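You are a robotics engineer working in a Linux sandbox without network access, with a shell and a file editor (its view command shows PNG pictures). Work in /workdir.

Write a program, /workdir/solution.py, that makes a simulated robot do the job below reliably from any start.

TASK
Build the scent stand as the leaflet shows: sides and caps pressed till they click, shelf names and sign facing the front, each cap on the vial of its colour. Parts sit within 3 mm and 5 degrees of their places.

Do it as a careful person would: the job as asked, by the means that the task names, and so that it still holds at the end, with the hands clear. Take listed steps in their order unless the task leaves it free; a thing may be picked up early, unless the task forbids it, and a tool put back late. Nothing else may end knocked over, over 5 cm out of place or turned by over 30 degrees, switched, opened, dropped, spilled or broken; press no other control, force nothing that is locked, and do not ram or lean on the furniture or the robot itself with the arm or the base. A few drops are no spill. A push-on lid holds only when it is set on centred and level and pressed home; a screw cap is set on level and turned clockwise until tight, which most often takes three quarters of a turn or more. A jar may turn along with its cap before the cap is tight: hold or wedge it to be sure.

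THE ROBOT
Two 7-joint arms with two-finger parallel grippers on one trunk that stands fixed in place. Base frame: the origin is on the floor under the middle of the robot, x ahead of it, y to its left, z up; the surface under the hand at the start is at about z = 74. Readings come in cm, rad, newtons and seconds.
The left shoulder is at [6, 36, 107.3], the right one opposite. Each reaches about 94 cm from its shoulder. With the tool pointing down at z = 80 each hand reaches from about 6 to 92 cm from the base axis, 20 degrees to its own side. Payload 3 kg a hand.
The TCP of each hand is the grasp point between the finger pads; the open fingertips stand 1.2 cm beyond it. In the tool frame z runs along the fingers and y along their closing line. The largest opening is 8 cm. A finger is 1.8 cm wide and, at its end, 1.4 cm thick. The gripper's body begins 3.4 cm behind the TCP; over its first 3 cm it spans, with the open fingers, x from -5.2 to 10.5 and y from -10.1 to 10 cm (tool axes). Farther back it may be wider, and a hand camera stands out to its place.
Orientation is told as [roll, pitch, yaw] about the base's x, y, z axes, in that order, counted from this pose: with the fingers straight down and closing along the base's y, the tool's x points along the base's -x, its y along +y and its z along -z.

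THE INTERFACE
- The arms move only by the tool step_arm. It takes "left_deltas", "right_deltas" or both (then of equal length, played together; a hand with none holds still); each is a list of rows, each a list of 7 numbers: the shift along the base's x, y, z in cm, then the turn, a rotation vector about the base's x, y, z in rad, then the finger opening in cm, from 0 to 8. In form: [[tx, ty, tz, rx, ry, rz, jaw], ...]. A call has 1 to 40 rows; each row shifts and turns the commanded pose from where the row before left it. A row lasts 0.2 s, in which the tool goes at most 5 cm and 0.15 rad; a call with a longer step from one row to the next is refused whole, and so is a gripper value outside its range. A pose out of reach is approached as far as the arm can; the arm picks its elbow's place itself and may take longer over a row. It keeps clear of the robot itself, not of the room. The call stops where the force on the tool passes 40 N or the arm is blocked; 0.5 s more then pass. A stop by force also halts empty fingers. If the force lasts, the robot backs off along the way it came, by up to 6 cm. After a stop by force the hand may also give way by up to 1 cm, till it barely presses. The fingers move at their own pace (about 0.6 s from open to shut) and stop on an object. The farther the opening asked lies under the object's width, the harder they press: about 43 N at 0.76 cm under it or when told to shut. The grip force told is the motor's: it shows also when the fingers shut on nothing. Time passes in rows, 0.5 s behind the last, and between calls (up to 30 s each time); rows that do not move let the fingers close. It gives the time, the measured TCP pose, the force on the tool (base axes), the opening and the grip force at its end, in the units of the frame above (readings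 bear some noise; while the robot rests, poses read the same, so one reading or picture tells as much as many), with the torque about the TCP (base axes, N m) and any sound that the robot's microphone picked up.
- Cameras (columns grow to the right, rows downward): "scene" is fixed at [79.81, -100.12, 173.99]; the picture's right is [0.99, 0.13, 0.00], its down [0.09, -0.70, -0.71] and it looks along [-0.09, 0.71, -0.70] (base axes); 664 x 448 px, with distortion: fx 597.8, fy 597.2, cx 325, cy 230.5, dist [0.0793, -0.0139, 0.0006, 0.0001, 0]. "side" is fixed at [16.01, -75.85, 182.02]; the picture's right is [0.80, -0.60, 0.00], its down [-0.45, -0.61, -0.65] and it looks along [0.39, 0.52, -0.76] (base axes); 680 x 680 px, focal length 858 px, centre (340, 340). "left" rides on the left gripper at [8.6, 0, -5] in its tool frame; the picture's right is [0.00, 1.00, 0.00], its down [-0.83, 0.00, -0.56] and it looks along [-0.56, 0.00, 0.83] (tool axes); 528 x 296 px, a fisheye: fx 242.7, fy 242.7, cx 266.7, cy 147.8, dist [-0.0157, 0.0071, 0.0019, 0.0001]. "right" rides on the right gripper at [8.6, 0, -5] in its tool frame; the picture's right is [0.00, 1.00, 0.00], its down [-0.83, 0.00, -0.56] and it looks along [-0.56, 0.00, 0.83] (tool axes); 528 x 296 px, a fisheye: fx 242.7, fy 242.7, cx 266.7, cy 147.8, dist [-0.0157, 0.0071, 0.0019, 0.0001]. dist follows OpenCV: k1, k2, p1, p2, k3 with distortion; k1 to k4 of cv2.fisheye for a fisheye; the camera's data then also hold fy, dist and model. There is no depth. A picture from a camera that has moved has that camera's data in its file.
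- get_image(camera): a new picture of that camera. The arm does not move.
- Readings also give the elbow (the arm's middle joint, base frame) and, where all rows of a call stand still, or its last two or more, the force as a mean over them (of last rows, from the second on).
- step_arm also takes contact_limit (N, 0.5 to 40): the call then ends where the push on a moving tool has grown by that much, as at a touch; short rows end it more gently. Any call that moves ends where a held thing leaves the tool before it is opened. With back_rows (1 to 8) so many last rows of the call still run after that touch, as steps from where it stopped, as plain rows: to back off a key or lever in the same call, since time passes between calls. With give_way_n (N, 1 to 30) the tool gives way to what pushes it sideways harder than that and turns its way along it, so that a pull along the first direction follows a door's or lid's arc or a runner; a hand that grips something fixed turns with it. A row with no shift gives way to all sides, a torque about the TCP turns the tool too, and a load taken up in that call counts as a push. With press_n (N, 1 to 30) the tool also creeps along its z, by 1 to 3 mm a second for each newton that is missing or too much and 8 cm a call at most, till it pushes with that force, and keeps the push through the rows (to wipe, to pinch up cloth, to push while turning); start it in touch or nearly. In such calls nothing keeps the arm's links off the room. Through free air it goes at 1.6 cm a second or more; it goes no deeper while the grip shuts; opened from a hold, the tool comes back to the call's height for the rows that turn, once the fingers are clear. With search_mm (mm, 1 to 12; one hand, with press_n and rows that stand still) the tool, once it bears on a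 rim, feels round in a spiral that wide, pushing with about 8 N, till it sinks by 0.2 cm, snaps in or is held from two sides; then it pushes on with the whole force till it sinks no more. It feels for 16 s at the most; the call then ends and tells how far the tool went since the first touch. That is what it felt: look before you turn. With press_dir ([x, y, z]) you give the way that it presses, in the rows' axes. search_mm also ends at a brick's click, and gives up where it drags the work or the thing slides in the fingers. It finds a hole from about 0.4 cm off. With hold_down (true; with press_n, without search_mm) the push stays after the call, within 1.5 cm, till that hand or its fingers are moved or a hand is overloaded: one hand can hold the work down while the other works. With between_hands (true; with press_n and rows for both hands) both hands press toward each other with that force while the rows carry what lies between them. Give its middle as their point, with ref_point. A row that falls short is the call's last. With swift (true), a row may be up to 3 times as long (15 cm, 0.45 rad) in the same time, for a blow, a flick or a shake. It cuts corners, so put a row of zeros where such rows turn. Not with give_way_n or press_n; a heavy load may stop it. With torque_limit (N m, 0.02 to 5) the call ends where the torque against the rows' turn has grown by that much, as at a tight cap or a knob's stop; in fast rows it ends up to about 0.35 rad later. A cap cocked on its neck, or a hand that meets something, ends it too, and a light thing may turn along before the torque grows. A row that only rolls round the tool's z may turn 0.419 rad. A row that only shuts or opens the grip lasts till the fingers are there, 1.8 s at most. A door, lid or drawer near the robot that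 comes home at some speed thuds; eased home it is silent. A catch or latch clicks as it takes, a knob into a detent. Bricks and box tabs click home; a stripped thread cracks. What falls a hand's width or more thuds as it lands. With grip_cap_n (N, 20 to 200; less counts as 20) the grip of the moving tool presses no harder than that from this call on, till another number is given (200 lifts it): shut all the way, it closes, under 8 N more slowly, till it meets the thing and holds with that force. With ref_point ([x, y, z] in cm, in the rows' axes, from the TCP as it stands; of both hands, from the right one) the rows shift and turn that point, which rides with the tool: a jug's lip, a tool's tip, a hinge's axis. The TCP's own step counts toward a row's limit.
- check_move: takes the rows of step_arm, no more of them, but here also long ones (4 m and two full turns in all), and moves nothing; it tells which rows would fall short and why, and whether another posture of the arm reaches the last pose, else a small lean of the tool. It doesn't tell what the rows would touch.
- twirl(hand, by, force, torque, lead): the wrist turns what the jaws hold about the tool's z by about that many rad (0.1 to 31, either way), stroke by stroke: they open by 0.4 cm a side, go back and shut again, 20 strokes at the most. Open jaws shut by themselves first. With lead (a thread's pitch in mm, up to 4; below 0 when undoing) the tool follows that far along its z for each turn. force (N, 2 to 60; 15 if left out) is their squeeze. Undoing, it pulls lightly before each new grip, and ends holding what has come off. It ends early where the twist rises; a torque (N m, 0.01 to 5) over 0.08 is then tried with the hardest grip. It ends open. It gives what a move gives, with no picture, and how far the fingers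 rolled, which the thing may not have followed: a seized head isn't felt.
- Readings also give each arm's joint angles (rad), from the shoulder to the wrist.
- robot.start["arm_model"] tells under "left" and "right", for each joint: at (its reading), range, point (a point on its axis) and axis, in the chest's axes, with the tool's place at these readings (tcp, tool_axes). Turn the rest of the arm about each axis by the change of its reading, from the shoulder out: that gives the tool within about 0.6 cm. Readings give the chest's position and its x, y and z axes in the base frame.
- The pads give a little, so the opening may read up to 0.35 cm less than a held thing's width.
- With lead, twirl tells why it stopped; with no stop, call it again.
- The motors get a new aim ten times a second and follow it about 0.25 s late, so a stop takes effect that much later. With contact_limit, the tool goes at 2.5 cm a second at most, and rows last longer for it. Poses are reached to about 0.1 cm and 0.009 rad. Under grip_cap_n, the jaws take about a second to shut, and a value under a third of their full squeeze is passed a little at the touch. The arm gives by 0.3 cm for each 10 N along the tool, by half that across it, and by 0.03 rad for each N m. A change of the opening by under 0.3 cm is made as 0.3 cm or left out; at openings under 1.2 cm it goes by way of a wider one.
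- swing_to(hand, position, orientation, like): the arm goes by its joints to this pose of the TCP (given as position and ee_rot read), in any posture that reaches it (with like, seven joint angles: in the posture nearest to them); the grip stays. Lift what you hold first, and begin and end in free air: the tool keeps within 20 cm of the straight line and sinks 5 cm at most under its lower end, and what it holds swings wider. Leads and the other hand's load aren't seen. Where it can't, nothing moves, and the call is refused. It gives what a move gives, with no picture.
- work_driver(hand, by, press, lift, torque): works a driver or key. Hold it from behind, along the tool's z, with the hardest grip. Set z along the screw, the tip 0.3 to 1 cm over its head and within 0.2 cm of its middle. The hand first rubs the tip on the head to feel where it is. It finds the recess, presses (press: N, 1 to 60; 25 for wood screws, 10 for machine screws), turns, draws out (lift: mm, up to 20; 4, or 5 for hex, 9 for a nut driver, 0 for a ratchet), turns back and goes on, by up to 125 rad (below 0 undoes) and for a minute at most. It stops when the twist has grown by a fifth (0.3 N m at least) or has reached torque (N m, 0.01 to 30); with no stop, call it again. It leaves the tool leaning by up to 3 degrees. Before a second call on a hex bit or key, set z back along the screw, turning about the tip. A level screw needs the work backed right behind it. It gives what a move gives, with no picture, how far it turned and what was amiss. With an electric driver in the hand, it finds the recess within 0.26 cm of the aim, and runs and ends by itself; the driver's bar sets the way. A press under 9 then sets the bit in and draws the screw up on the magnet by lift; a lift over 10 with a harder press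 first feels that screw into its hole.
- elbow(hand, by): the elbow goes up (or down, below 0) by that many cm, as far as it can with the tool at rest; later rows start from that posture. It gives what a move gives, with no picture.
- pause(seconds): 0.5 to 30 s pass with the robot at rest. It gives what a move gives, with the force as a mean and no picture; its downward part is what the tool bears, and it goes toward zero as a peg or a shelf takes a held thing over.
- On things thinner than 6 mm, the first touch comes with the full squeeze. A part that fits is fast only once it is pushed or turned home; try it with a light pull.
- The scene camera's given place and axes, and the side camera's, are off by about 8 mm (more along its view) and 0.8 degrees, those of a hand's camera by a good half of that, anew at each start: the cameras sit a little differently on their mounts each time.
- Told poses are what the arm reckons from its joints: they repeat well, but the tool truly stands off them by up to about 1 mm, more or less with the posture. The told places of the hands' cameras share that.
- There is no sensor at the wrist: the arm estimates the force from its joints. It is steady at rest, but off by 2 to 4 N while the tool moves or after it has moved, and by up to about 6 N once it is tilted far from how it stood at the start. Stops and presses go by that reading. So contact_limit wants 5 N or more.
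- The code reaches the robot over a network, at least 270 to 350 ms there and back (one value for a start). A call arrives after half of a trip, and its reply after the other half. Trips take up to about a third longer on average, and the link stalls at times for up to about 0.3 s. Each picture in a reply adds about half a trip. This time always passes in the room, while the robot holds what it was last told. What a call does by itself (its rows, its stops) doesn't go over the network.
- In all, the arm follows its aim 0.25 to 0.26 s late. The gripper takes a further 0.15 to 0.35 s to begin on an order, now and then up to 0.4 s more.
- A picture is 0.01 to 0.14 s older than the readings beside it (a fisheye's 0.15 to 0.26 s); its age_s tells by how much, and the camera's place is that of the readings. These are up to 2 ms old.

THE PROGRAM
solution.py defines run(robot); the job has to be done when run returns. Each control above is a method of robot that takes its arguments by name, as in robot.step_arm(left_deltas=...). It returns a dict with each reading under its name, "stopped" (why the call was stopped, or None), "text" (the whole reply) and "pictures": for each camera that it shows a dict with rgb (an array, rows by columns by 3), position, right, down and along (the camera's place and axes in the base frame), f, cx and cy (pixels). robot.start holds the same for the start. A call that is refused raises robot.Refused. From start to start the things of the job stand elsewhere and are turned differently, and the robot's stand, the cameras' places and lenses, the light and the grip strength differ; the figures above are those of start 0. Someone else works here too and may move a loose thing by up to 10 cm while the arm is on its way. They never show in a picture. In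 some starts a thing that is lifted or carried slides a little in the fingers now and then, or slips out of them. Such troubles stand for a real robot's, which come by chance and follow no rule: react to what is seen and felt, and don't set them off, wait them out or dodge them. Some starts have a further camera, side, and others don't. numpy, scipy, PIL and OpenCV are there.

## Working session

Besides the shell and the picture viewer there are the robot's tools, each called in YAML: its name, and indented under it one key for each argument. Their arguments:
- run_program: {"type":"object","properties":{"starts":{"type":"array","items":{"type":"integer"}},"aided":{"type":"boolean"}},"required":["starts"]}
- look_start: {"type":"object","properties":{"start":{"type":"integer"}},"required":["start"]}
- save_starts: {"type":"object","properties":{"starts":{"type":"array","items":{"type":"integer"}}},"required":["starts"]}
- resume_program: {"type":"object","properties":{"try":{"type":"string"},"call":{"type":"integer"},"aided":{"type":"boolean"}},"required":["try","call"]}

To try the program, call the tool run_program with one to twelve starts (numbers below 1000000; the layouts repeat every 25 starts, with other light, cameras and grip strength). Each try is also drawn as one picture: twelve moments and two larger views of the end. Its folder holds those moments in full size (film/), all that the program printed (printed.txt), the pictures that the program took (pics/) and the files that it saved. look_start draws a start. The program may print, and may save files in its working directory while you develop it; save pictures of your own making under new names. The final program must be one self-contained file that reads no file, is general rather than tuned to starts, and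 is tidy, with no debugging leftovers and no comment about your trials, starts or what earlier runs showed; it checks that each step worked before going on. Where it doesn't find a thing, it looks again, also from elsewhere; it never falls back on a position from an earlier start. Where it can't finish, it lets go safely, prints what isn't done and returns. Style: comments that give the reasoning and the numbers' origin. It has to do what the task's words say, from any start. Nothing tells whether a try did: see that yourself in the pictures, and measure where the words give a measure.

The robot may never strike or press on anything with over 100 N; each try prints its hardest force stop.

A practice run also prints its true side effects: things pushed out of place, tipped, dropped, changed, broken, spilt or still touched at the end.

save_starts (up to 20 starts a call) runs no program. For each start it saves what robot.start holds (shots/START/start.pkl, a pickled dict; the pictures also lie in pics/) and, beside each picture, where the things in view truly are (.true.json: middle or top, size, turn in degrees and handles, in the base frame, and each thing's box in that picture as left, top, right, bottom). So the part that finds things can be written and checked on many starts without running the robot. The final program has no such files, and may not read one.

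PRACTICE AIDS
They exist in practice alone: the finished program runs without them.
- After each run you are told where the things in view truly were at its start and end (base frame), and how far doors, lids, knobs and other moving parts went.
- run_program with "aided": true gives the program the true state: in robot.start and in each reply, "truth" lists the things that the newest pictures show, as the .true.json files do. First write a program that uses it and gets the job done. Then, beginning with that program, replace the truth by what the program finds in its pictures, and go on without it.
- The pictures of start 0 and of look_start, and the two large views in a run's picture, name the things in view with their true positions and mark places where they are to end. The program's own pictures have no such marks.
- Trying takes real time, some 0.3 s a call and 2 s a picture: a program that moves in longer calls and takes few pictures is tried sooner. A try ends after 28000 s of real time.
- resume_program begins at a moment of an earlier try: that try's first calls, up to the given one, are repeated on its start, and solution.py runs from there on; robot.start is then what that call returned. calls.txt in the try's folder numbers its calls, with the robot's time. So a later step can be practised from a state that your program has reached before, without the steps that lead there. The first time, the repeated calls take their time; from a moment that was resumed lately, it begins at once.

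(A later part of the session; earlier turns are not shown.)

run_program:
  starts: [0,1,2,3,4,5,6,7,8,9,10,11]

```text
start 0: the program ran to its end; ended at 62 s after 29 calls; force stops 0; side effects: none; picture: runs/005_start0/film.png
truly, at the start (base frame, cm): stand board middle [69.0, -7.9, 74.9], turned -90.0 degrees; brown shelf middle [72.7, 15.9, 74.9], turned -6.0 degrees; orange vial middle [84.2, -35.1, 76.9], turned 39.0 degrees; blue vial middle [73.8, -29.5, 76.9], turned -98.0 degrees; pink shelf middle [84.4, -8.1, 74.9], turned -81.0 degrees; red vial middle [73.8, -41.8, 76.9], turned 14.0 degrees; purple vial middle [82.8, -45.2, 76.9], turned -31.0 degrees; cream shelf middle [72.7, 7.6, 74.9], turned -1.0 degrees; yellow vial middle [75.3, -35.4, 76.9], turned -23.0 degrees; green vial middle [85.4, -29.1, 76.9], turned 17.0 degrees; name board middle [77.7, -23.2, 76.1], turned 175.0 degrees; stepped side middle [64.4, 29.9, 82.5], turned -90.0 degrees; stepped side middle [64.4, 23.9, 82.5], turned -90.0 degrees; orange cap middle [49.9, -28.2, 74.9], turned -100.0 degrees; blue cap middle [68.6, -42.3, 74.9], turned -96.0 degrees; red cap middle [67.7, -29.6, 74.9], turned 60.0 degrees
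truly, at the end (base frame, cm): stand board middle [69.0, -7.9, 74.9], turned -90.0 degrees; brown shelf middle [72.7, 15.9, 74.9], turned -6.0 degrees; orange vial middle [84.2, -35.1, 76.9], turned 39.0 degrees; blue vial middle [73.8, -29.5, 76.9], turned -98.0 degrees; pink shelf middle [84.4, -8.1, 74.9], turned -81.0 degrees; red vial middle [73.8, -41.8, 76.9], turned 14.0 degrees; purple vial middle [82.8, -45.2, 76.9], turned -31.0 degrees; cream shelf middle [72.7, 7.6, 74.9], turned -1.0 degrees; yellow vial middle [75.3, -35.4, 76.9], turned -23.0 degrees; green vial middle [85.4, -29.1, 76.9], turned 17.0 degrees; name board middle [77.7, -23.2, 76.1], turned 175.0 degrees; stepped side middle [64.4, 29.9, 82.5], turned -90.0 degrees; stepped side middle [64.4, 23.9, 82.5], turned -90.0 degrees; orange cap middle [49.9, -28.2, 74.9], turned -100.0 degrees; blue cap middle [68.6, -42.3, 74.9], turned -96.0 degrees; red cap middle [67.7, -29.6, 74.9], turned 60.0 degrees
left 32.66282290311112 39.283112147588305 0.21159934657674867 20.707990999999996 8.795906966903694 [-2.07702559  3.64765441]
right 32.66340766056108 39.27481890473844 0.21143425336518332 20.699855 8.80062006928739 [-3.64716568  2.07751432]
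None
right (32, 22, 116) None [-0.01 -0.06  0.  ] [ 0.    -0.002  0.   ] ease 1.87 roll 0.29 0.26 bend 1.57 1.57 [  4. -37. 140.] [3.09, -35.39, 139.79]
right (52, 22, 118) None [ 0.03 -0.06 -0.03] [ 0.003  0.004 -0.003] ease 3.36 roll 0.22 0.23 bend 1.59 1.59 [ 19. -33. 137.] [19.6, -33.31, 136.91]
right (40, 2, 104) None [-0.02 -0.04 -0.03] [-0.    -0.    -0.003] ease 2.26 roll 0.94 0.95 bend 0.77 0.77 [ 13. -31. 139.] [12.9, -30.71, 138.79]
right (64, -6, 106) None [-0.1  -0.03 -0.03] [-0.     0.002 -0.004] ease 0.85 roll 1.72 1.78 bend 1.04 1.04 [ 26. -26. 131.] [26.2, -27.11, 131.3]
right (62, 42, 108) None [-0.07  0.02  0.03] [ 0.002 -0.001 -0.002] ease 3.24 roll -1.16 -1.13 bend 1.02 1.02 [ 20. -35. 137.] [19.49, -36.58, 136.99]
right (80, 12, 112) None [ 0.01  0.03 -0.  ] [ 0.001 -0.002 -0.004] ease 3.13 roll -2.41 -2.26 bend 0.99 1.04 [ 26. -28. 132.] [27.39, -32.01, 131.6]
left (32, 22, 116) None [ 0.12 -0.01  0.13] [ 0.004  0.003 -0.004] ease 1.87 roll -0.29 -0.25 bend 1.57 1.58 [  4.  37. 140.] [3.3, 34.9, 139.79]
left (52, 22, 118) None [0.08 0.   0.05] [ 0.     0.002 -0.004] ease 3.36 roll -0.22 -0.23 bend 1.59 1.59 [ 19.  33. 137.] [19.6, 33.5, 136.9]
left (40, 2, 104) None [0.08 0.01 0.04] [-0.002 -0.001 -0.001] ease 2.26 roll -0.94 -0.95 bend 0.77 0.77 [ 13.  31. 139.] [13.01, 30.72, 138.8]
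left (64, -6, 106) None [ 0.04 -0.02  0.05] [-0.003  0.001  0.002] ease 0.85 roll -1.72 -1.78 bend 1.04 1.04 [ 25.  26. 131.] [26.38, 27.29, 131.29]
left (62, 42, 108) None [ 0.1  -0.09  0.01] [-0.001 -0.003  0.004] ease 3.24 roll 1.16 1.11 bend 1.02 1.02 [ 19.  35. 137.] [19.59, 36.8, 136.97]
left (80, 12, 112) None [ 0.16 -0.06  0.08] [-0.003  0.002 -0.001] ease 3.13 roll 2.41 2.26 bend 0.99 1.05 [ 26.  28. 132.] [27.72, 32.29, 131.4]

start 1: the program ran to its end; ended at 60 s after 29 calls; force stops 0; side effects: none; picture: runs/005_start1/film.png
truly, at the start (base frame, cm): stand board middle [70.0, -8.7, 74.9], turned -88.0 degrees; brown shelf middle [69.0, 18.7, 74.9], turned 4.0 degrees; orange vial middle [87.6, -35.9, 76.9], turned -21.0 degrees; blue vial middle [74.1, -27.8, 76.9], turned 8.0 degrees; pink shelf middle [87.3, -8.7, 74.9], turned -89.0 degrees; red vial middle [72.8, -41.1, 76.9], turned -14.0 degrees; purple vial middle [84.7, -45.0, 76.9], turned 16.0 degrees; cream shelf middle [78.9, 8.5, 74.9], turned -9.0 degrees; yellow vial middle [79.6, -38.8, 76.9], turned -11.0 degrees; green vial middle [85.7, -29.8, 76.9], turned 120.0 degrees; name board middle [72.0, -23.0, 76.1], turned -180.0 degrees; stepped side middle [78.4, 32.8, 82.5], turned -81.0 degrees; stepped side middle [79.4, 26.9, 82.5], turned -81.0 degrees; orange cap middle [51.8, -30.8, 74.9], turned -102.0 degrees; blue cap middle [56.3, -40.8, 74.9], turned -44.0 degrees; red cap middle [75.0, -33.2, 74.9], turned -61.0 degrees
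truly, at the end (base frame, cm): stand board middle [70.0, -8.7, 74.9], turned -88.0 degrees; brown shelf middle [69.0, 18.7, 74.9], turned 4.0 degrees; orange vial middle [87.6, -35.9, 76.9], turned -21.0 degrees; blue vial middle [74.1, -27.8, 76.9], turned 8.0 degrees; pink shelf middle [87.3, -8.7, 74.9], turned -89.0 degrees; red vial middle [72.8, -41.1, 76.9], turned -14.0 degrees; purple vial middle [84.7, -45.0, 76.9], turned 16.0 degrees; cream shelf middle [78.9, 8.5, 74.9], turned -9.0 degrees; yellow vial middle [79.6, -38.8, 76.9], turned -11.0 degrees; green vial middle [85.7, -29.8, 76.9], turned 120.0 degrees; name board middle [72.0, -23.0, 76.1], turned -180.0 degrees; stepped side middle [78.4, 32.8, 82.5], turned -81.0 degrees; stepped side middle [79.4, 26.9, 82.5], turned -81.0 degrees; orange cap middle [51.8, -30.8, 74.9], turned -102.0 degrees; blue cap middle [56.3, -40.8, 74.9], turned -44.0 degrees; red cap middle [75.0, -33.2, 74.9], turned -61.0 degrees
left 32.65953765747457 39.271931452374474 0.21181137423330262 20.69877 8.80602851590046 [-2.07708034  3.64759966]
right 32.65833584247673 39.282947954551474 0.21150423496370815 20.705588 8.798110764796954 [-3.64764576  2.07703424]
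None
right (32, 22, 116) None [-0.02 -0.09  0.03] [-0.002 -0.005  0.001] ease 1.87 roll 0.29 0.25 bend 1.57 1.57 [  4. -37. 140.] [2.92, -35.09, 139.8]
right (52, 22, 118) None [ 0.02 -0.05 -0.  ] [0.002 0.005 0.001] ease 3.36 roll 0.22 0.23 bend 1.59 1.60 [ 19. -33. 137.] [19.68, -33.39, 136.9]
right (40, 2, 104) None [ 0.03 -0.02 -0.02] [-0.003  0.001  0.001] ease 2.26 roll 0.94 0.95 bend 0.77 0.78 [ 13. -31. 139.] [13.0, -30.72, 138.8]
right (64, -6, 106) None [-0.05 -0.04  0.04] [0.002 0.005 0.001] ease 0.85 roll 1.72 1.78 bend 1.04 1.04 [ 25. -26. 131.] [26.41, -27.3, 131.27]
right (62, 42, 108) None [-0.05  0.02  0.08] [ 0.005 -0.002 -0.002] ease 3.24 roll -1.16 -1.13 bend 1.02 1.02 [ 19. -35. 137.] [19.49, -36.8, 137.0]
right (80, 12, 112) None [0.02 0.04 0.09] [-0.002  0.002  0.002] ease 3.12 roll -2.41 -2.25 bend 0.99 1.06 [ 26. -28. 132.] [27.81, -32.51, 131.39]
left (32, 22, 116) None [ 0.   -0.14 -0.1 ] [-0.004  0.002 -0.005] ease 1.87 roll -0.29 -0.30 bend 1.57 1.56 [  4.  37. 140.] [3.81, 37.2, 139.91]
left (52, 22, 118) None [ 0.04  0.01 -0.02] [ 0.     0.002 -0.002] ease 3.36 roll -0.22 -0.21 bend 1.59 1.60 [ 19.  33. 137.] [19.42, 32.5, 136.9]
left (40, 2, 104) None [-0.07 -0.04 -0.02] [-0.     0.002  0.   ] ease 2.26 roll -0.94 -0.95 bend 0.77 0.78 [ 13.  31. 139.] [12.91, 30.6, 138.8]
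left (64, -6, 106) None [-0.05 -0.08  0.08] [ 0.002 -0.    -0.002] ease 0.85 roll -1.72 -1.71 bend 1.04 1.05 [ 25.  26. 131.] [25.3, 25.3, 131.28]
left (62, 42, 108) None [-0.02 -0.08 -0.  ] [-0.003  0.003 -0.002] ease 3.24 roll 1.16 1.16 bend 1.02 1.02 [ 20.  35. 137.] [19.5, 35.7, 137.01]
left (80, 12, 112) None [ 0.11 -0.12 -0.  ] [ 0.     0.006 -0.003] ease 3.12 roll 2.41 2.32 bend 0.99 1.03 [ 26.  28. 132.] [26.89, 30.38, 131.8]

start 2: the program ran to its end; ended at 59 s after 29 calls; force stops 0; side effects: none; picture: runs/005_start2/film.png
truly, at the start (base frame, cm): stand board middle [67.2, -3.0, 74.9], turned 161.0 degrees; brown shelf middle [71.6, 21.8, 74.9], turned -7.0 degrees; orange vial middle [86.9, -23.4, 76.9], turned -15.0 degrees; blue vial middle [72.1, -22.9, 76.9], turned 1.0 degrees; pink shelf middle [86.5, -5.2, 74.9], turned -90.0 degrees; red vial middle [80.8, -29.9, 76.9], turned 17.0 degrees; purple vial middle [91.9, -34.4, 76.9], turned 2.0 degrees; cream shelf middle [72.0, 13.3, 74.9], turned 0.0 degrees; yellow vial middle [74.5, -32.6, 76.9], turned -12.0 degrees; green vial middle [81.8, -24.7, 76.9], turned 3.0 degrees; name board middle [73.2, -18.8, 76.1], turned 180.0 degrees; stepped side middle [62.5, 36.8, 82.5], turned -104.0 degrees; stepped side middle [61.1, 30.9, 82.5], turned -104.0 degrees; orange cap middle [52.7, -32.0, 74.9], turned -154.0 degrees; blue cap middle [72.4, -41.7, 74.9], turned 102.0 degrees; red cap middle [66.8, -25.7, 74.9], turned -79.0 degrees
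truly, at the end (base frame, cm): stand board middle [67.2, -3.0, 74.9], turned 161.0 degrees; brown shelf middle [71.6, 21.8, 74.9], turned -7.0 degrees; orange vial middle [86.9, -23.4, 76.9], turned -15.0 degrees; blue vial middle [72.1, -22.9, 76.9], turned 1.0 degrees; pink shelf middle [86.5, -5.2, 74.9], turned -90.0 degrees; red vial middle [80.8, -29.9, 76.9], turned 17.0 degrees; purple vial middle [91.9, -34.4, 76.9], turned 2.0 degrees; cream shelf middle [72.0, 13.3, 74.9], turned 0.0 degrees; yellow vial middle [74.5, -32.6, 76.9], turned -12.0 degrees; green vial middle [81.8, -24.7, 76.9], turned 3.0 degrees; name board middle [73.2, -18.8, 76.1], turned 180.0 degrees; stepped side middle [62.5, 36.8, 82.5], turned -104.0 degrees; stepped side middle [61.1, 30.9, 82.5], turned -104.0 degrees; orange cap middle [52.7, -32.0, 74.9], turned -154.0 degrees; blue cap middle [72.4, -41.7, 74.9], turned 102.0 degrees; red cap middle [66.8, -25.7, 74.9], turned -79.0 degrees
left 32.65944580056434 39.27280738628192 0.2119111962249642 20.707571 8.797272493605053 [-2.07749097  3.64718903]
right 32.66372605812142 39.27561329883978 0.21132803370550962 20.698034999999997 8.807091836890594 [-3.6479049  2.0767751]
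None
right (32, 22, 116) None [-0.06  0.    0.03] [ 0.002 -0.004  0.004] ease 1.87 roll 0.29 0.24 bend 1.57 1.57 [  4. -37. 140.] [2.89, -34.98, 139.8]
right (52, 22, 118) None [-0.    0.04 -0.01] [0.003 0.004 0.002] ease 3.36 roll 0.22 0.23 bend 1.59 1.59 [ 19. -33. 137.] [19.61, -33.5, 136.9]
right (40, 2, 104) None [-0.01 -0.01 -0.05] [-0.    -0.001  0.002] ease 2.26 roll 0.94 0.95 bend 0.77 0.77 [ 13. -31. 139.] [13.0, -30.7, 138.81]
right (64, -6, 106) None [-0.05 -0.03 -0.01] [ 0.003  0.001 -0.005] ease 0.85 roll 1.72 1.79 bend 1.04 1.03 [ 25. -26. 131.] [26.38, -27.39, 131.3]
right (62, 42, 108) None [0.   0.04 0.07] [-0.001  0.003  0.   ] ease 3.24 roll -1.16 -1.12 bend 1.02 1.03 [ 19. -35. 137.] [19.61, -36.8, 137.01]
right (80, 12, 112) None [0.04 0.1  0.08] [-0.002  0.001 -0.   ] ease 3.13 roll -2.41 -2.24 bend 0.99 1.06 [ 26. -28. 132.] [27.91, -32.6, 131.29]
left (32, 22, 116) None [-0.06 -0.02  0.05] [-0.     0.     0.002] ease 1.87 roll -0.29 -0.26 bend 1.57 1.57 [  4.  37. 140.] [3.1, 35.52, 139.79]
left (52, 22, 118) None [0.06 0.05 0.07] [ 0.002  0.004 -0.001] ease 3.36 roll -0.22 -0.23 bend 1.59 1.60 [ 19.  33. 137.] [19.6, 33.31, 136.88]
left (40, 2, 104) None [0.01 0.02 0.06] [-0.003  0.003  0.001] ease 2.26 roll -0.94 -0.95 bend 0.77 0.78 [ 13.  31. 139.] [12.9, 30.69, 138.79]
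left (64, -6, 106) None [ 0.02 -0.02  0.04] [0.002 0.001 0.002] ease 0.85 roll -1.72 -1.78 bend 1.04 1.04 [ 26.  26. 131.] [26.3, 27.02, 131.29]
left (62, 42, 108) None [ 0.   -0.04  0.08] [ 0.    -0.001 -0.   ] ease 3.24 roll 1.16 1.12 bend 1.02 1.02 [ 20.  35. 137.] [19.49, 36.58, 137.01]
left (80, 12, 112) None [ 0.02 -0.14  0.07] [0.002 0.002 0.005] ease 3.12 roll 2.41 2.26 bend 0.99 1.05 [ 26.  28. 132.] [27.51, 31.9, 131.51]

start 3: the program ran to its end; ended at 63 s after 29 calls; force stops 0; side effects: none; picture: runs/005_start3/film.png
truly, at the start (base frame, cm): stand board middle [71.0, -3.0, 74.9], turned -90.0 degrees; brown shelf middle [65.3, 21.0, 74.9], turned 5.0 degrees; orange vial middle [85.9, -27.3, 76.9], turned 62.0 degrees; blue vial middle [74.2, -23.7, 76.9], turned -35.0 degrees; pink shelf middle [85.0, -2.3, 74.9], turned -89.0 degrees; red vial middle [73.2, -37.0, 76.9], turned 157.0 degrees; purple vial middle [81.1, -40.4, 76.9], turned 18.0 degrees; cream shelf middle [74.9, 12.9, 74.9], turned 0.0 degrees; yellow vial middle [82.3, -32.5, 76.9], turned 5.0 degrees; green vial middle [73.5, -30.4, 76.9], turned -14.0 degrees; name board middle [75.4, -18.0, 76.1], turned 174.0 degrees; stepped side middle [73.7, 38.4, 82.5], turned -116.0 degrees; stepped side middle [71.1, 33.0, 82.5], turned -116.0 degrees; orange cap middle [53.3, -25.3, 74.9], turned -71.0 degrees; blue cap middle [62.3, -30.6, 74.9], turned -66.0 degrees; red cap middle [56.2, -14.2, 74.9], turned -109.0 degrees
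truly, at the end (base frame, cm): stand board middle [71.0, -3.0, 74.9], turned -90.0 degrees; brown shelf middle [65.3, 21.0, 74.9], turned 5.0 degrees; orange vial middle [85.9, -27.3, 76.9], turned 62.0 degrees; blue vial middle [74.2, -23.7, 76.9], turned -35.0 degrees; pink shelf middle [85.0, -2.3, 74.9], turned -89.0 degrees; red vial middle [73.2, -37.0, 76.9], turned 157.0 degrees; purple vial middle [81.1, -40.4, 76.9], turned 18.0 degrees; cream shelf middle [74.9, 12.9, 74.9], turned 0.0 degrees; yellow vial middle [82.3, -32.5, 76.9], turned 5.0 degrees; green vial middle [73.5, -30.4, 76.9], turned -14.0 degrees; name board middle [75.4, -18.0, 76.1], turned 174.0 degrees; stepped side middle [73.7, 38.4, 82.5], turned -116.0 degrees; stepped side middle [71.1, 33.0, 82.5], turned -116.0 degrees; orange cap middle [53.3, -25.3, 74.9], turned -71.0 degrees; blue cap middle [62.3, -30.6, 74.9], turned -66.0 degrees; red cap middle [56.2, -14.2, 74.9], turned -109.0 degrees
left 32.658072508952515 39.27784871909356 0.21150052323362512 20.695577999999998 8.80261489314397 [-2.07608569  3.64859431]
right 32.659291174181966 39.277384077863445 0.21143777749366638 20.701283 8.791131753751502 [-3.64696317  2.07771683]
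None
right (32, 22, 116) None [-0.05 -0.01  0.01] [-0.002 -0.001 -0.001] ease 1.87 roll 0.29 0.24 bend 1.57 1.58 [  4. -37. 140.] [2.88, -34.9, 139.8]
right (52, 22, 118) None [ 0.09  0.   -0.  ] [ 0. -0.  0.] ease 3.36 roll 0.22 0.24 bend 1.59 1.59 [ 19. -33. 137.] [19.58, -33.51, 136.91]
right (40, 2, 104) None [0.06 0.02 0.01] [-0.002 -0.001 -0.004] ease 2.26 roll 0.94 0.96 bend 0.77 0.78 [ 13. -31. 139.] [13.0, -30.7, 138.69]
right (64, -6, 106) None [-0.05 -0.02 -0.02] [ 0.002  0.003 -0.002] ease 0.85 roll 1.72 1.79 bend 1.04 1.04 [ 26. -26. 131.] [26.52, -27.4, 131.32]
right (62, 42, 108) None [0.01 0.07 0.07] [ 0.004 -0.001  0.003] ease 3.24 roll -1.16 -1.12 bend 1.02 1.02 [ 20. -35. 137.] [19.5, -36.91, 137.0]
right (80, 12, 112) None [-0.01  0.03  0.09] [ 0.003 -0.     0.002] ease 3.12 roll -2.41 -2.24 bend 0.99 1.05 [ 26. -28. 132.] [27.91, -32.82, 131.39]
left (32, 22, 116) None [-0.03  0.08 -0.01] [-0.002 -0.006 -0.003] ease 1.87 roll -0.29 -0.26 bend 1.57 1.57 [  4.  37. 140.] [3.09, 35.89, 139.8]
left (52, 22, 118) None [-0.    0.04  0.01] [0.003 0.002 0.003] ease 3.36 roll -0.22 -0.23 bend 1.59 1.59 [ 19.  33. 137.] [19.5, 33.1, 136.91]
left (40, 2, 104) None [0.08 0.04 0.  ] [-0.005  0.003  0.001] ease 2.26 roll -0.94 -0.94 bend 0.77 0.78 [ 13.  31. 139.] [13.0, 30.7, 138.81]
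left (64, -6, 106) None [ 0.05 -0.05  0.03] [ 0.001 -0.    -0.004] ease 0.85 roll -1.72 -1.76 bend 1.04 1.04 [ 25.  26. 131.] [26.2, 26.67, 131.28]
left (62, 42, 108) None [ 0.05 -0.11 -0.  ] [ 0.002  0.003 -0.   ] ease 3.24 roll 1.16 1.13 bend 1.02 1.03 [ 20.  35. 137.] [19.6, 36.41, 137.01]
left (80, 12, 112) None [ 0.03 -0.1   0.03] [-0.     0.001 -0.003] ease 3.12 roll 2.41 2.28 bend 0.99 1.04 [ 26.  28. 132.] [27.4, 31.69, 131.6]

start 4: the program ran to its end; ended at 59 s after 29 calls; force stops 0; side effects: none; picture: runs/005_start4/film.png
truly, at the start (base frame, cm): stand board middle [54.4, 7.3, 74.9], turned -92.0 degrees; brown shelf middle [67.7, 32.0, 74.9], turned 0.0 degrees; orange vial middle [77.1, -11.6, 76.9], turned 7.0 degrees; blue vial middle [64.3, -13.0, 76.9], turned 17.0 degrees; pink shelf middle [72.8, 3.0, 74.9], turned -83.0 degrees; red vial middle [75.6, -20.4, 76.9], turned 160.0 degrees; purple vial middle [83.8, -14.7, 76.9], turned -29.0 degrees; cream shelf middle [67.7, 24.6, 74.9], turned -2.0 degrees; yellow vial middle [63.1, -24.4, 76.9], turned -21.0 degrees; green vial middle [64.7, -18.6, 76.9], turned 25.0 degrees; name board middle [52.4, -8.0, 76.1], turned -179.0 degrees; stepped side middle [68.1, 46.1, 82.5], turned -98.0 degrees; stepped side middle [67.2, 40.2, 82.5], turned -98.0 degrees; orange cap middle [45.9, -14.9, 74.9], turned -84.0 degrees; blue cap middle [51.5, -19.8, 74.9], turned -103.0 degrees; red cap middle [58.7, -13.8, 74.9], turned -72.0 degrees
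truly, at the end (base frame, cm): stand board middle [54.4, 7.3, 74.9], turned -92.0 degrees; brown shelf middle [67.7, 32.0, 74.9], turned 0.0 degrees; orange vial middle [77.1, -11.6, 76.9], turned 7.0 degrees; blue vial middle [64.3, -13.0, 76.9], turned 17.0 degrees; pink shelf middle [72.8, 3.0, 74.9], turned -83.0 degrees; red vial middle [75.6, -20.4, 76.9], turned 160.0 degrees; purple vial middle [83.8, -14.7, 76.9], turned -29.0 degrees; cream shelf middle [67.7, 24.6, 74.9], turned -2.0 degrees; yellow vial middle [63.1, -24.4, 76.9], turned -21.0 degrees; green vial middle [64.7, -18.6, 76.9], turned 25.0 degrees; name board middle [52.4, -8.0, 76.1], turned -179.0 degrees; stepped side middle [68.1, 46.1, 82.5], turned -98.0 degrees; stepped side middle [67.2, 40.2, 82.5], turned -98.0 degrees; orange cap middle [45.9, -14.9, 74.9], turned -84.0 degrees; blue cap middle [51.5, -19.8, 74.9], turned -103.0 degrees; red cap middle [58.7, -13.8, 74.9], turned -72.0 degrees
left 32.65697628378965 39.27527721098859 0.21152790707196956 20.705272 8.797162791882391 [-2.07658512  3.64809488]
right 32.66117572899053 39.27132414370567 0.21175798419729702 20.701552999999997 8.80293128044664 [-3.64809015  2.07658985]
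None
right (32, 22, 116) None [-0.04  0.01 -0.06] [-0.001 -0.005 -0.003] ease 1.87 roll 0.29 0.27 bend 1.57 1.56 [  4. -37. 140.] [3.11, -35.8, 139.8]
right (52, 22, 118) None [ 0.06 -0.05 -0.01] [-0.002  0.002 -0.001] ease 3.36 roll 0.22 0.23 bend 1.59 1.59 [ 19. -33. 137.] [19.52, -33.09, 136.92]
right (40, 2, 104) None [ 0.04  0.04 -0.01] [-0.001  0.004 -0.006] ease 2.26 roll 0.94 0.95 bend 0.77 0.78 [ 13. -31. 139.] [13.0, -30.7, 138.7]
right (64, -6, 106) None [-0.   -0.01 -0.02] [-0.001  0.004 -0.004] ease 0.85 roll 1.72 1.77 bend 1.04 1.04 [ 25. -26. 131.] [26.1, -26.69, 131.29]
right (62, 42, 108) None [-0.02  0.04 -0.05] [-0.     0.     0.001] ease 3.24 roll -1.16 -1.13 bend 1.02 1.02 [ 19. -35. 137.] [19.59, -36.51, 137.0]
right (80, 12, 112) None [ 0.02  0.08 -0.01] [-0.002  0.002  0.002] ease 3.11 roll -2.41 -2.28 bend 0.99 1.04 [ 26. -28. 132.] [27.42, -31.7, 131.6]
left (32, 22, 116) None [ 0.04 -0.01  0.05] [ 0.    -0.002  0.002] ease 1.87 roll -0.29 -0.23 bend 1.57 1.58 [  4.  37. 140.] [2.8, 34.32, 139.79]
left (52, 22, 118) None [ 0.02 -0.02  0.02] [ 0.     0.004 -0.004] ease 3.35 roll -0.22 -0.24 bend 1.59 1.60 [ 19.  33. 137.] [19.7, 33.71, 136.89]
left (40, 2, 104) None [-0.08 -0.06  0.04] [-0.001  0.004 -0.007] ease 2.26 roll -0.94 -0.94 bend 0.77 0.78 [ 13.  31. 139.] [12.9, 30.8, 138.8]
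left (64, -6, 106) None [-0.02 -0.07  0.07] [0.002 0.001 0.002] ease 0.85 roll -1.72 -1.80 bend 1.04 1.04 [ 25.  26. 131.] [26.69, 27.69, 131.21]
left (62, 42, 108) None [-0.01 -0.02  0.06] [-0.004 -0.001 -0.001] ease 3.24 roll 1.16 1.12 bend 1.02 1.02 [ 19.  35. 137.] [19.49, 37.1, 136.98]
left (80, 12, 112) None [-0.04 -0.06  0.04] [ 0.    -0.001 -0.005] ease 3.11 roll 2.41 2.23 bend 0.99 1.06 [ 26.  28. 132.] [28.01, 33.19, 131.3]

start 5: the program ran to its end; ended at 62 s after 29 calls; force stops 0; side effects: none; picture: runs/005_start5/film.png
truly, at the start (base frame, cm): stand board middle [64.2, -6.6, 74.9], turned 177.0 degrees; brown shelf middle [74.2, 16.7, 74.9], turned -1.0 degrees; orange vial middle [85.7, -27.4, 76.9], turned 1.0 degrees; blue vial middle [73.4, -29.7, 76.9], turned 7.0 degrees; pink shelf middle [82.7, -9.4, 74.9], turned 106.0 degrees; red vial middle [68.7, -46.4, 76.9], turned 97.0 degrees; purple vial middle [75.8, -44.6, 76.9], turned -141.0 degrees; cream shelf middle [68.3, 7.6, 74.9], turned 0.0 degrees; yellow vial middle [78.5, -36.6, 76.9], turned 37.0 degrees; green vial middle [78.8, -31.0, 76.9], turned 11.0 degrees; name board middle [70.7, -24.7, 76.1], turned -179.0 degrees; stepped side middle [72.2, 32.3, 82.5], turned -97.0 degrees; stepped side middle [71.5, 26.3, 82.5], turned -97.0 degrees; orange cap middle [50.1, -25.7, 74.9], turned -107.0 degrees; blue cap middle [55.5, -31.0, 74.9], turned -72.0 degrees; red cap middle [66.1, -29.2, 74.9], turned -97.0 degrees
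truly, at the end (base frame, cm): stand board middle [64.2, -6.6, 74.9], turned 177.0 degrees; brown shelf middle [74.2, 16.7, 74.9], turned -1.0 degrees; orange vial middle [85.7, -27.4, 76.9], turned 1.0 degrees; blue vial middle [73.4, -29.7, 76.9], turned 7.0 degrees; pink shelf middle [82.7, -9.4, 74.9], turned 106.0 degrees; red vial middle [68.7, -46.4, 76.9], turned 97.0 degrees; purple vial middle [75.8, -44.6, 76.9], turned -141.0 degrees; cream shelf middle [68.3, 7.6, 74.9], turned 0.0 degrees; yellow vial middle [78.5, -36.6, 76.9], turned 37.0 degrees; green vial middle [78.8, -31.0, 76.9], turned 11.0 degrees; name board middle [70.7, -24.7, 76.1], turned -179.0 degrees; stepped side middle [72.2, 32.3, 82.5], turned -97.0 degrees; stepped side middle [71.5, 26.3, 82.5], turned -97.0 degrees; orange cap middle [50.1, -25.7, 74.9], turned -107.0 degrees; blue cap middle [55.5, -31.0, 74.9], turned -72.0 degrees; red cap middle [66.1, -29.2, 74.9], turned -97.0 degrees
left 32.657455504065226 39.27277046504359 0.2116083150670107 20.699626 8.801618291303026 [-2.07745199  3.64722801]
right 32.66009338627188 39.27673738996151 0.2115203439702231 20.698246 8.804985357672095 [-3.64780566  2.07687434]
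None
right (32, 22, 116) None [-0.12  0.01  0.04] [-0.003  0.     0.003] ease 1.87 roll 0.29 0.03 bend 1.57 1.65 [  4. -37. 140.] [0.9, -26.6, 138.21]
right (52, 22, 118) None [-0.    0.02  0.01] [-0.003 -0.    -0.001] ease 3.36 roll 0.22 0.36 bend 1.59 1.59 [ 19. -33. 137.] [20.7, -37.68, 136.4]
right (40, 2, 104) None [-0.04  0.01  0.01] [ 0.     0.002 -0.001] ease 2.26 roll 0.94 0.97 bend 0.77 0.78 [ 13. -31. 139.] [13.3, -31.2, 138.81]
right (64, -6, 106) None [-0.08 -0.05 -0.03] [-0.001  0.005  0.001] ease 0.85 roll 1.72 1.98 bend 1.04 1.07 [ 25. -26. 131.] [29.61, -32.7, 129.72]
right (62, 42, 108) None [-0.04  0.04  0.02] [-0.002  0.001  0.002] ease 3.24 roll -1.16 -0.82 bend 1.02 1.14 [ 19. -35. 137.] [20.7, -47.23, 134.2]
right (80, 12, 112) None [-0.08  0.05  0.1 ] [ 0.001 -0.002  0.004] ease 3.12 roll -2.41 -2.02 bend 0.99 1.28 [ 26. -28. 132.] [32.2, -40.0, 126.39]
left (32, 22, 116) None [0.01 0.1  0.07] [-0.002 -0.002 -0.   ] ease 1.87 roll -0.29 -0.26 bend 1.57 1.57 [  4.  37. 140.] [3.1, 35.61, 139.79]
left (52, 22, 118) None [ 0.02  0.   -0.04] [0.002 0.004 0.002] ease 3.36 roll -0.22 -0.23 bend 1.59 1.59 [ 19.  33. 137.] [19.5, 33.21, 136.89]
left (40, 2, 104) None [ 0.12  0.12 -0.04] [-0.002  0.001 -0.002] ease 2.26 roll -0.94 -0.94 bend 0.77 0.77 [ 13.  31. 139.] [13.0, 30.7, 138.81]
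left (64, -6, 106) None [ 0.04 -0.01  0.03] [0.    0.003 0.002] ease 0.85 roll -1.72 -1.77 bend 1.04 1.04 [ 25.  26. 131.] [26.19, 26.92, 131.3]
left (62, 42, 108) None [ 0.   -0.07  0.02] [-0.003 -0.    -0.003] ease 3.24 roll 1.16 1.13 bend 1.02 1.02 [ 20.  35. 137.] [19.5, 36.59, 136.99]
left (80, 12, 112) None [-0.01 -0.08  0.09] [ 0.001 -0.005 -0.003] ease 3.12 roll 2.41 2.27 bend 0.99 1.03 [ 26.  28. 132.] [27.31, 31.91, 131.71]

start 6: the program ran to its end; ended at 57 s after 29 calls; force stops 0; side effects: none; picture: runs/005_start6/film.png
truly, at the start (base frame, cm): stand board middle [55.4, 7.6, 74.9], turned -13.0 degrees; brown shelf middle [61.9, 31.1, 74.9], turned -7.0 degrees; orange vial middle [72.9, -21.8, 76.9], turned -6.0 degrees; blue vial middle [61.5, -13.4, 76.9], turned 6.0 degrees; pink shelf middle [73.3, 8.1, 74.9], turned -85.0 degrees; red vial middle [68.1, -19.5, 76.9], turned -6.0 degrees; purple vial middle [82.8, -19.2, 76.9], turned 16.0 degrees; cream shelf middle [62.0, 23.3, 74.9], turned 0.0 degrees; yellow vial middle [62.7, -19.3, 76.9], turned -158.0 degrees; green vial middle [75.0, -15.5, 76.9], turned -30.0 degrees; name board middle [67.1, -8.5, 76.1], turned -176.0 degrees; stepped side middle [53.1, 48.2, 82.5], turned -85.0 degrees; stepped side middle [53.6, 42.2, 82.5], turned -85.0 degrees; orange cap middle [42.6, -11.8, 74.9], turned -31.0 degrees; blue cap middle [68.1, -13.6, 74.9], turned -109.0 degrees; red cap middle [51.4, -8.9, 74.9], turned -72.0 degrees
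truly, at the end (base frame, cm): stand board middle [55.4, 7.6, 74.9], turned -13.0 degrees; brown shelf middle [61.9, 31.1, 74.9], turned -7.0 degrees; orange vial middle [72.9, -21.8, 76.9], turned -6.0 degrees; blue vial middle [61.5, -13.4, 76.9], turned 6.0 degrees; pink shelf middle [73.3, 8.1, 74.9], turned -85.0 degrees; red vial middle [68.1, -19.5, 76.9], turned -6.0 degrees; purple vial middle [82.8, -19.2, 76.9], turned 16.0 degrees; cream shelf middle [62.0, 23.3, 74.9], turned 0.0 degrees; yellow vial middle [62.7, -19.3, 76.9], turned -158.0 degrees; green vial middle [75.0, -15.5, 76.9], turned -30.0 degrees; name board middle [67.1, -8.5, 76.1], turned -176.0 degrees; stepped side middle [53.1, 48.2, 82.5], turned -85.0 degrees; stepped side middle [53.6, 42.2, 82.5], turned -85.0 degrees; orange cap middle [42.6, -11.8, 74.9], turned -31.0 degrees; blue cap middle [68.1, -13.6, 74.9], turned -109.0 degrees; red cap middle [51.4, -8.9, 74.9], turned -72.0 degrees
left 32.65566719575639 39.273758414493514 0.211676182663415 20.702628 8.802002055338319 [-2.07708279  3.64759721]
right 32.65494908892066 39.2813963601092 0.21181965474922534 20.707076 8.795048929546669 [-3.64758821  2.07709179]
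None
right (32, 22, 116) None [-0.03  0.01  0.  ] [-0.002 -0.004  0.001] ease 1.87 roll 0.29 0.27 bend 1.57 1.57 [  4. -37. 140.] [3.19, -35.72, 139.79]
right (52, 22, 118) None [ 0.09 -0.04 -0.01] [-0.002  0.002  0.003] ease 3.36 roll 0.22 0.23 bend 1.59 1.60 [ 19. -33. 137.] [19.61, -33.09, 136.89]
right (40, 2, 104) None [-0.02  0.04  0.06] [ 0.003 -0.003 -0.003] ease 2.26 roll 0.94 0.95 bend 0.77 0.77 [ 13. -31. 139.] [12.9, -30.7, 138.79]
right (64, -6, 106) None [0.02 0.01 0.04] [0.    0.    0.003] ease 0.85 roll 1.72 1.76 bend 1.04 1.04 [ 25. -26. 131.] [26.18, -26.81, 131.3]
right (62, 42, 108) None [0.   0.07 0.09] [0.004 0.001 0.002] ease 3.24 roll -1.16 -1.13 bend 1.02 1.03 [ 19. -35. 137.] [19.61, -36.49, 137.02]
right (80, 12, 112) None [0.06 0.07 0.05] [0.001 0.005 0.   ] ease 3.11 roll -2.41 -2.28 bend 0.99 1.05 [ 26. -28. 132.] [27.5, -31.79, 131.5]
left (32, 22, 116) None [-0.06 -0.02  0.01] [0.003 0.003 0.003] ease 1.87 roll -0.29 -0.23 bend 1.57 1.58 [  4.  37. 140.] [2.89, 34.42, 139.81]
left (52, 22, 118) None [ 0.02  0.04 -0.  ] [ 0.004  0.005 -0.001] ease 3.36 roll -0.22 -0.24 bend 1.59 1.60 [ 19.  33. 137.] [19.71, 33.69, 136.92]
left (40, 2, 104) None [ 0.06 -0.02  0.02] [-0.002  0.001  0.003] ease 2.26 roll -0.94 -0.95 bend 0.77 0.78 [ 13.  31. 139.] [13.0, 30.7, 138.8]
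left (64, -6, 106) None [-0.01 -0.01  0.09] [ 0.004 -0.001 -0.002] ease 0.85 roll -1.72 -1.80 bend 1.04 1.04 [ 25.  26. 131.] [26.58, 27.71, 131.21]
left (62, 42, 108) None [ 0.03 -0.05  0.02] [-0.003  0.002 -0.   ] ease 3.24 roll 1.16 1.11 bend 1.02 1.03 [ 19.  35. 137.] [19.59, 37.11, 137.0]
left (80, 12, 112) None [ 0.06 -0.06  0.09] [-0.001  0.005 -0.002] ease 3.12 roll 2.41 2.23 bend 0.99 1.07 [ 26.  28. 132.] [28.09, 33.11, 131.2]

start 7: the program ran to its end; ended at 56 s after 29 calls; force stops 0; side effects: none; picture: runs/005_start7/film.png
truly, at the start (base frame, cm): stand board middle [61.2, -8.7, 74.9], turned -95.0 degrees; brown shelf middle [58.2, 16.7, 74.9], turned -9.0 degrees; orange vial middle [74.2, -33.9, 76.9], turned -18.0 degrees; blue vial middle [65.2, -28.1, 76.9], turned 5.0 degrees; pink shelf middle [76.5, -8.1, 74.9], turned -89.0 degrees; red vial middle [64.5, -43.2, 76.9], turned 0.0 degrees; purple vial middle [81.3, -33.0, 76.9], turned -16.0 degrees; cream shelf middle [63.6, 7.8, 74.9], turned 3.0 degrees; yellow vial middle [66.9, -36.2, 76.9], turned 9.0 degrees; green vial middle [71.0, -28.0, 76.9], turned 72.0 degrees; name board middle [62.0, -23.0, 76.1], turned -180.0 degrees; stepped side middle [71.5, 31.0, 82.5], turned -88.0 degrees; stepped side middle [71.6, 25.0, 82.5], turned -88.0 degrees; orange cap middle [40.7, -27.8, 74.9], turned -64.0 degrees; blue cap middle [56.6, -43.0, 74.9], turned -77.0 degrees; red cap middle [56.9, -27.2, 74.9], turned 11.0 degrees
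truly, at the end (base frame, cm): stand board middle [61.2, -8.7, 74.9], turned -95.0 degrees; brown shelf middle [58.2, 16.7, 74.9], turned -9.0 degrees; orange vial middle [74.2, -33.9, 76.9], turned -18.0 degrees; blue vial middle [65.2, -28.1, 76.9], turned 5.0 degrees; pink shelf middle [76.5, -8.1, 74.9], turned -89.0 degrees; red vial middle [64.5, -43.2, 76.9], turned 0.0 degrees; purple vial middle [81.3, -33.0, 76.9], turned -16.0 degrees; cream shelf middle [63.6, 7.8, 74.9], turned 3.0 degrees; yellow vial middle [66.9, -36.2, 76.9], turned 9.0 degrees; green vial middle [71.0, -28.0, 76.9], turned 72.0 degrees; name board middle [62.0, -23.0, 76.1], turned -180.0 degrees; stepped side middle [71.5, 31.0, 82.5], turned -88.0 degrees; stepped side middle [71.6, 25.0, 82.5], turned -88.0 degrees; orange cap middle [40.7, -27.8, 74.9], turned -64.0 degrees; blue cap middle [56.6, -43.0, 74.9], turned -77.0 degrees; red cap middle [56.9, -27.2, 74.9], turned 11.0 degrees
left 32.659591240552906 39.28397255879299 0.21176366276096517 20.695885 8.799658243218428 [-2.07761394  3.64706606]
right 32.662010042249385 39.2804493355155 0.21151564110864107 20.699696000000003 8.794504024672738 [-3.64859122  2.07608878]
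None
right (32, 22, 116) None [-0.03 -0.07  0.06] [ 0.002 -0.002  0.001] ease 1.87 roll 0.29 0.25 bend 1.57 1.57 [  4. -37. 140.] [3.08, -35.4, 139.79]
right (52, 22, 118) None [ 0.04 -0.06 -0.05] [ 0.003  0.002 -0.003] ease 3.36 roll 0.22 0.23 bend 1.59 1.59 [ 19. -33. 137.] [19.5, -33.3, 136.9]
right (40, 2, 104) None [ 0.03 -0.01  0.04] [-0.002 -0.001 -0.004] ease 2.26 roll 0.94 0.96 bend 0.77 0.78 [ 13. -31. 139.] [13.0, -30.69, 138.8]
right (64, -6, 106) None [-0.02  0.03 -0.  ] [-0.003 -0.003 -0.003] ease 0.85 roll 1.72 1.78 bend 1.04 1.03 [ 25. -26. 131.] [26.2, -27.0, 131.3]
right (62, 42, 108) None [-0.01  0.06  0.05] [ 0.004 -0.001  0.002] ease 3.24 roll -1.16 -1.13 bend 1.02 1.02 [ 19. -35. 137.] [19.51, -36.72, 137.01]
right (80, 12, 112) None [ 0.01  0.06 -0.01] [-0.001 -0.003 -0.004] ease 3.12 roll -2.41 -2.26 bend 0.99 1.04 [ 26. -28. 132.] [27.49, -32.0, 131.6]
left (32, 22, 116) None [-0.02 -0.04  0.02] [-0.002 -0.004 -0.003] ease 1.87 roll -0.29 -0.25 bend 1.57 1.57 [  4.  37. 140.] [3.01, 35.11, 139.79]
left (52, 22, 118) None [0.06 0.01 0.06] [-0.001 -0.    -0.003] ease 3.36 roll -0.22 -0.23 bend 1.59 1.59 [ 19.  33. 137.] [19.59, 33.4, 136.89]
left (40, 2, 104) None [-0.01 -0.03 -0.03] [-0.002 -0.004  0.003] ease 2.26 roll -0.94 -0.96 bend 0.77 0.77 [ 13.  31. 139.] [12.88, 30.71, 138.79]
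left (64, -6, 106) None [ 0.02 -0.07 -0.06] [0.005 0.003 0.001] ease 0.85 roll -1.72 -1.79 bend 1.04 1.04 [ 25.  26. 131.] [26.4, 27.2, 131.21]
left (62, 42, 108) None [-0.04 -0.03  0.01] [-0.002 -0.004 -0.003] ease 3.24 roll 1.16 1.13 bend 1.02 1.02 [ 19.  35. 137.] [19.41, 36.7, 137.11]
left (80, 12, 112) None [-0.01 -0.07 -0.  ] [ 0.001 -0.001  0.004] ease 3.12 roll 2.41 2.25 bend 0.99 1.04 [ 26.  28. 132.] [27.62, 32.2, 131.5]

start 8: the program ran to its end; ended at 61 s after 29 calls; force stops 0; side effects: none; picture: runs/005_start8/film.png
truly, at the start (base frame, cm): stand board middle [69.3, -2.6, 74.9], turned -86.0 degrees; brown shelf middle [77.6, 20.0, 74.9], turned -2.0 degrees; orange vial middle [86.2, -25.9, 76.9], turned -148.0 degrees; blue vial middle [72.2, -24.6, 76.9], turned -1.0 degrees; pink shelf middle [85.2, -3.2, 74.9], turned -91.0 degrees; red vial middle [74.4, -41.1, 76.9], turned -35.0 degrees; purple vial middle [76.2, -35.4, 76.9], turned -20.0 degrees; cream shelf middle [72.0, 13.3, 74.9], turned 0.0 degrees; yellow vial middle [76.1, -30.3, 76.9], turned -3.0 degrees; green vial middle [80.0, -24.5, 76.9], turned -10.0 degrees; name board middle [73.7, -18.3, 76.1], turned 172.0 degrees; stepped side middle [63.6, 38.3, 82.5], turned -73.0 degrees; stepped side middle [65.4, 32.6, 82.5], turned -73.0 degrees; orange cap middle [58.2, -30.2, 74.9], turned -101.0 degrees; blue cap middle [51.9, -30.6, 74.9], turned 18.0 degrees; red cap middle [54.5, -21.1, 74.9], turned -106.0 degrees
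truly, at the end (base frame, cm): stand board middle [69.3, -2.6, 74.9], turned -86.0 degrees; brown shelf middle [77.6, 20.0, 74.9], turned -2.0 degrees; orange vial middle [86.2, -25.9, 76.9], turned -148.0 degrees; blue vial middle [72.2, -24.6, 76.9], turned -1.0 degrees; pink shelf middle [85.2, -3.2, 74.9], turned -91.0 degrees; red vial middle [74.4, -41.1, 76.9], turned -35.0 degrees; purple vial middle [76.2, -35.4, 76.9], turned -20.0 degrees; cream shelf middle [72.0, 13.3, 74.9], turned 0.0 degrees; yellow vial middle [76.1, -30.3, 76.9], turned -3.0 degrees; green vial middle [80.0, -24.5, 76.9], turned -10.0 degrees; name board middle [73.7, -18.3, 76.1], turned 172.0 degrees; stepped side middle [63.6, 38.3, 82.5], turned -73.0 degrees; stepped side middle [65.4, 32.6, 82.5], turned -73.0 degrees; orange cap middle [58.2, -30.2, 74.9], turned -101.0 degrees; blue cap middle [51.9, -30.6, 74.9], turned 18.0 degrees; red cap middle [54.5, -21.1, 74.9], turned -106.0 degrees
left 32.66058480799142 39.28153510238621 0.21150043103045812 20.7011 8.797234681296272 [-2.07721486  3.64746514]
right 32.661452815207106 39.279889256463036 0.2116685489125511 20.700257999999998 8.800490053476112 [-3.64798805  2.07669195]
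None
right (32, 22, 116) None [-0.09  0.01 -0.03] [-0.002  0.001 -0.001] ease 1.87 roll 0.29 0.27 bend 1.57 1.57 [  4. -37. 140.] [3.31, -36.1, 139.8]
right (52, 22, 118) None [ 0.07 -0.02 -0.04] [-0.002  0.003  0.003] ease 3.36 roll 0.22 0.22 bend 1.59 1.60 [ 19. -33. 137.] [19.51, -33.01, 136.89]
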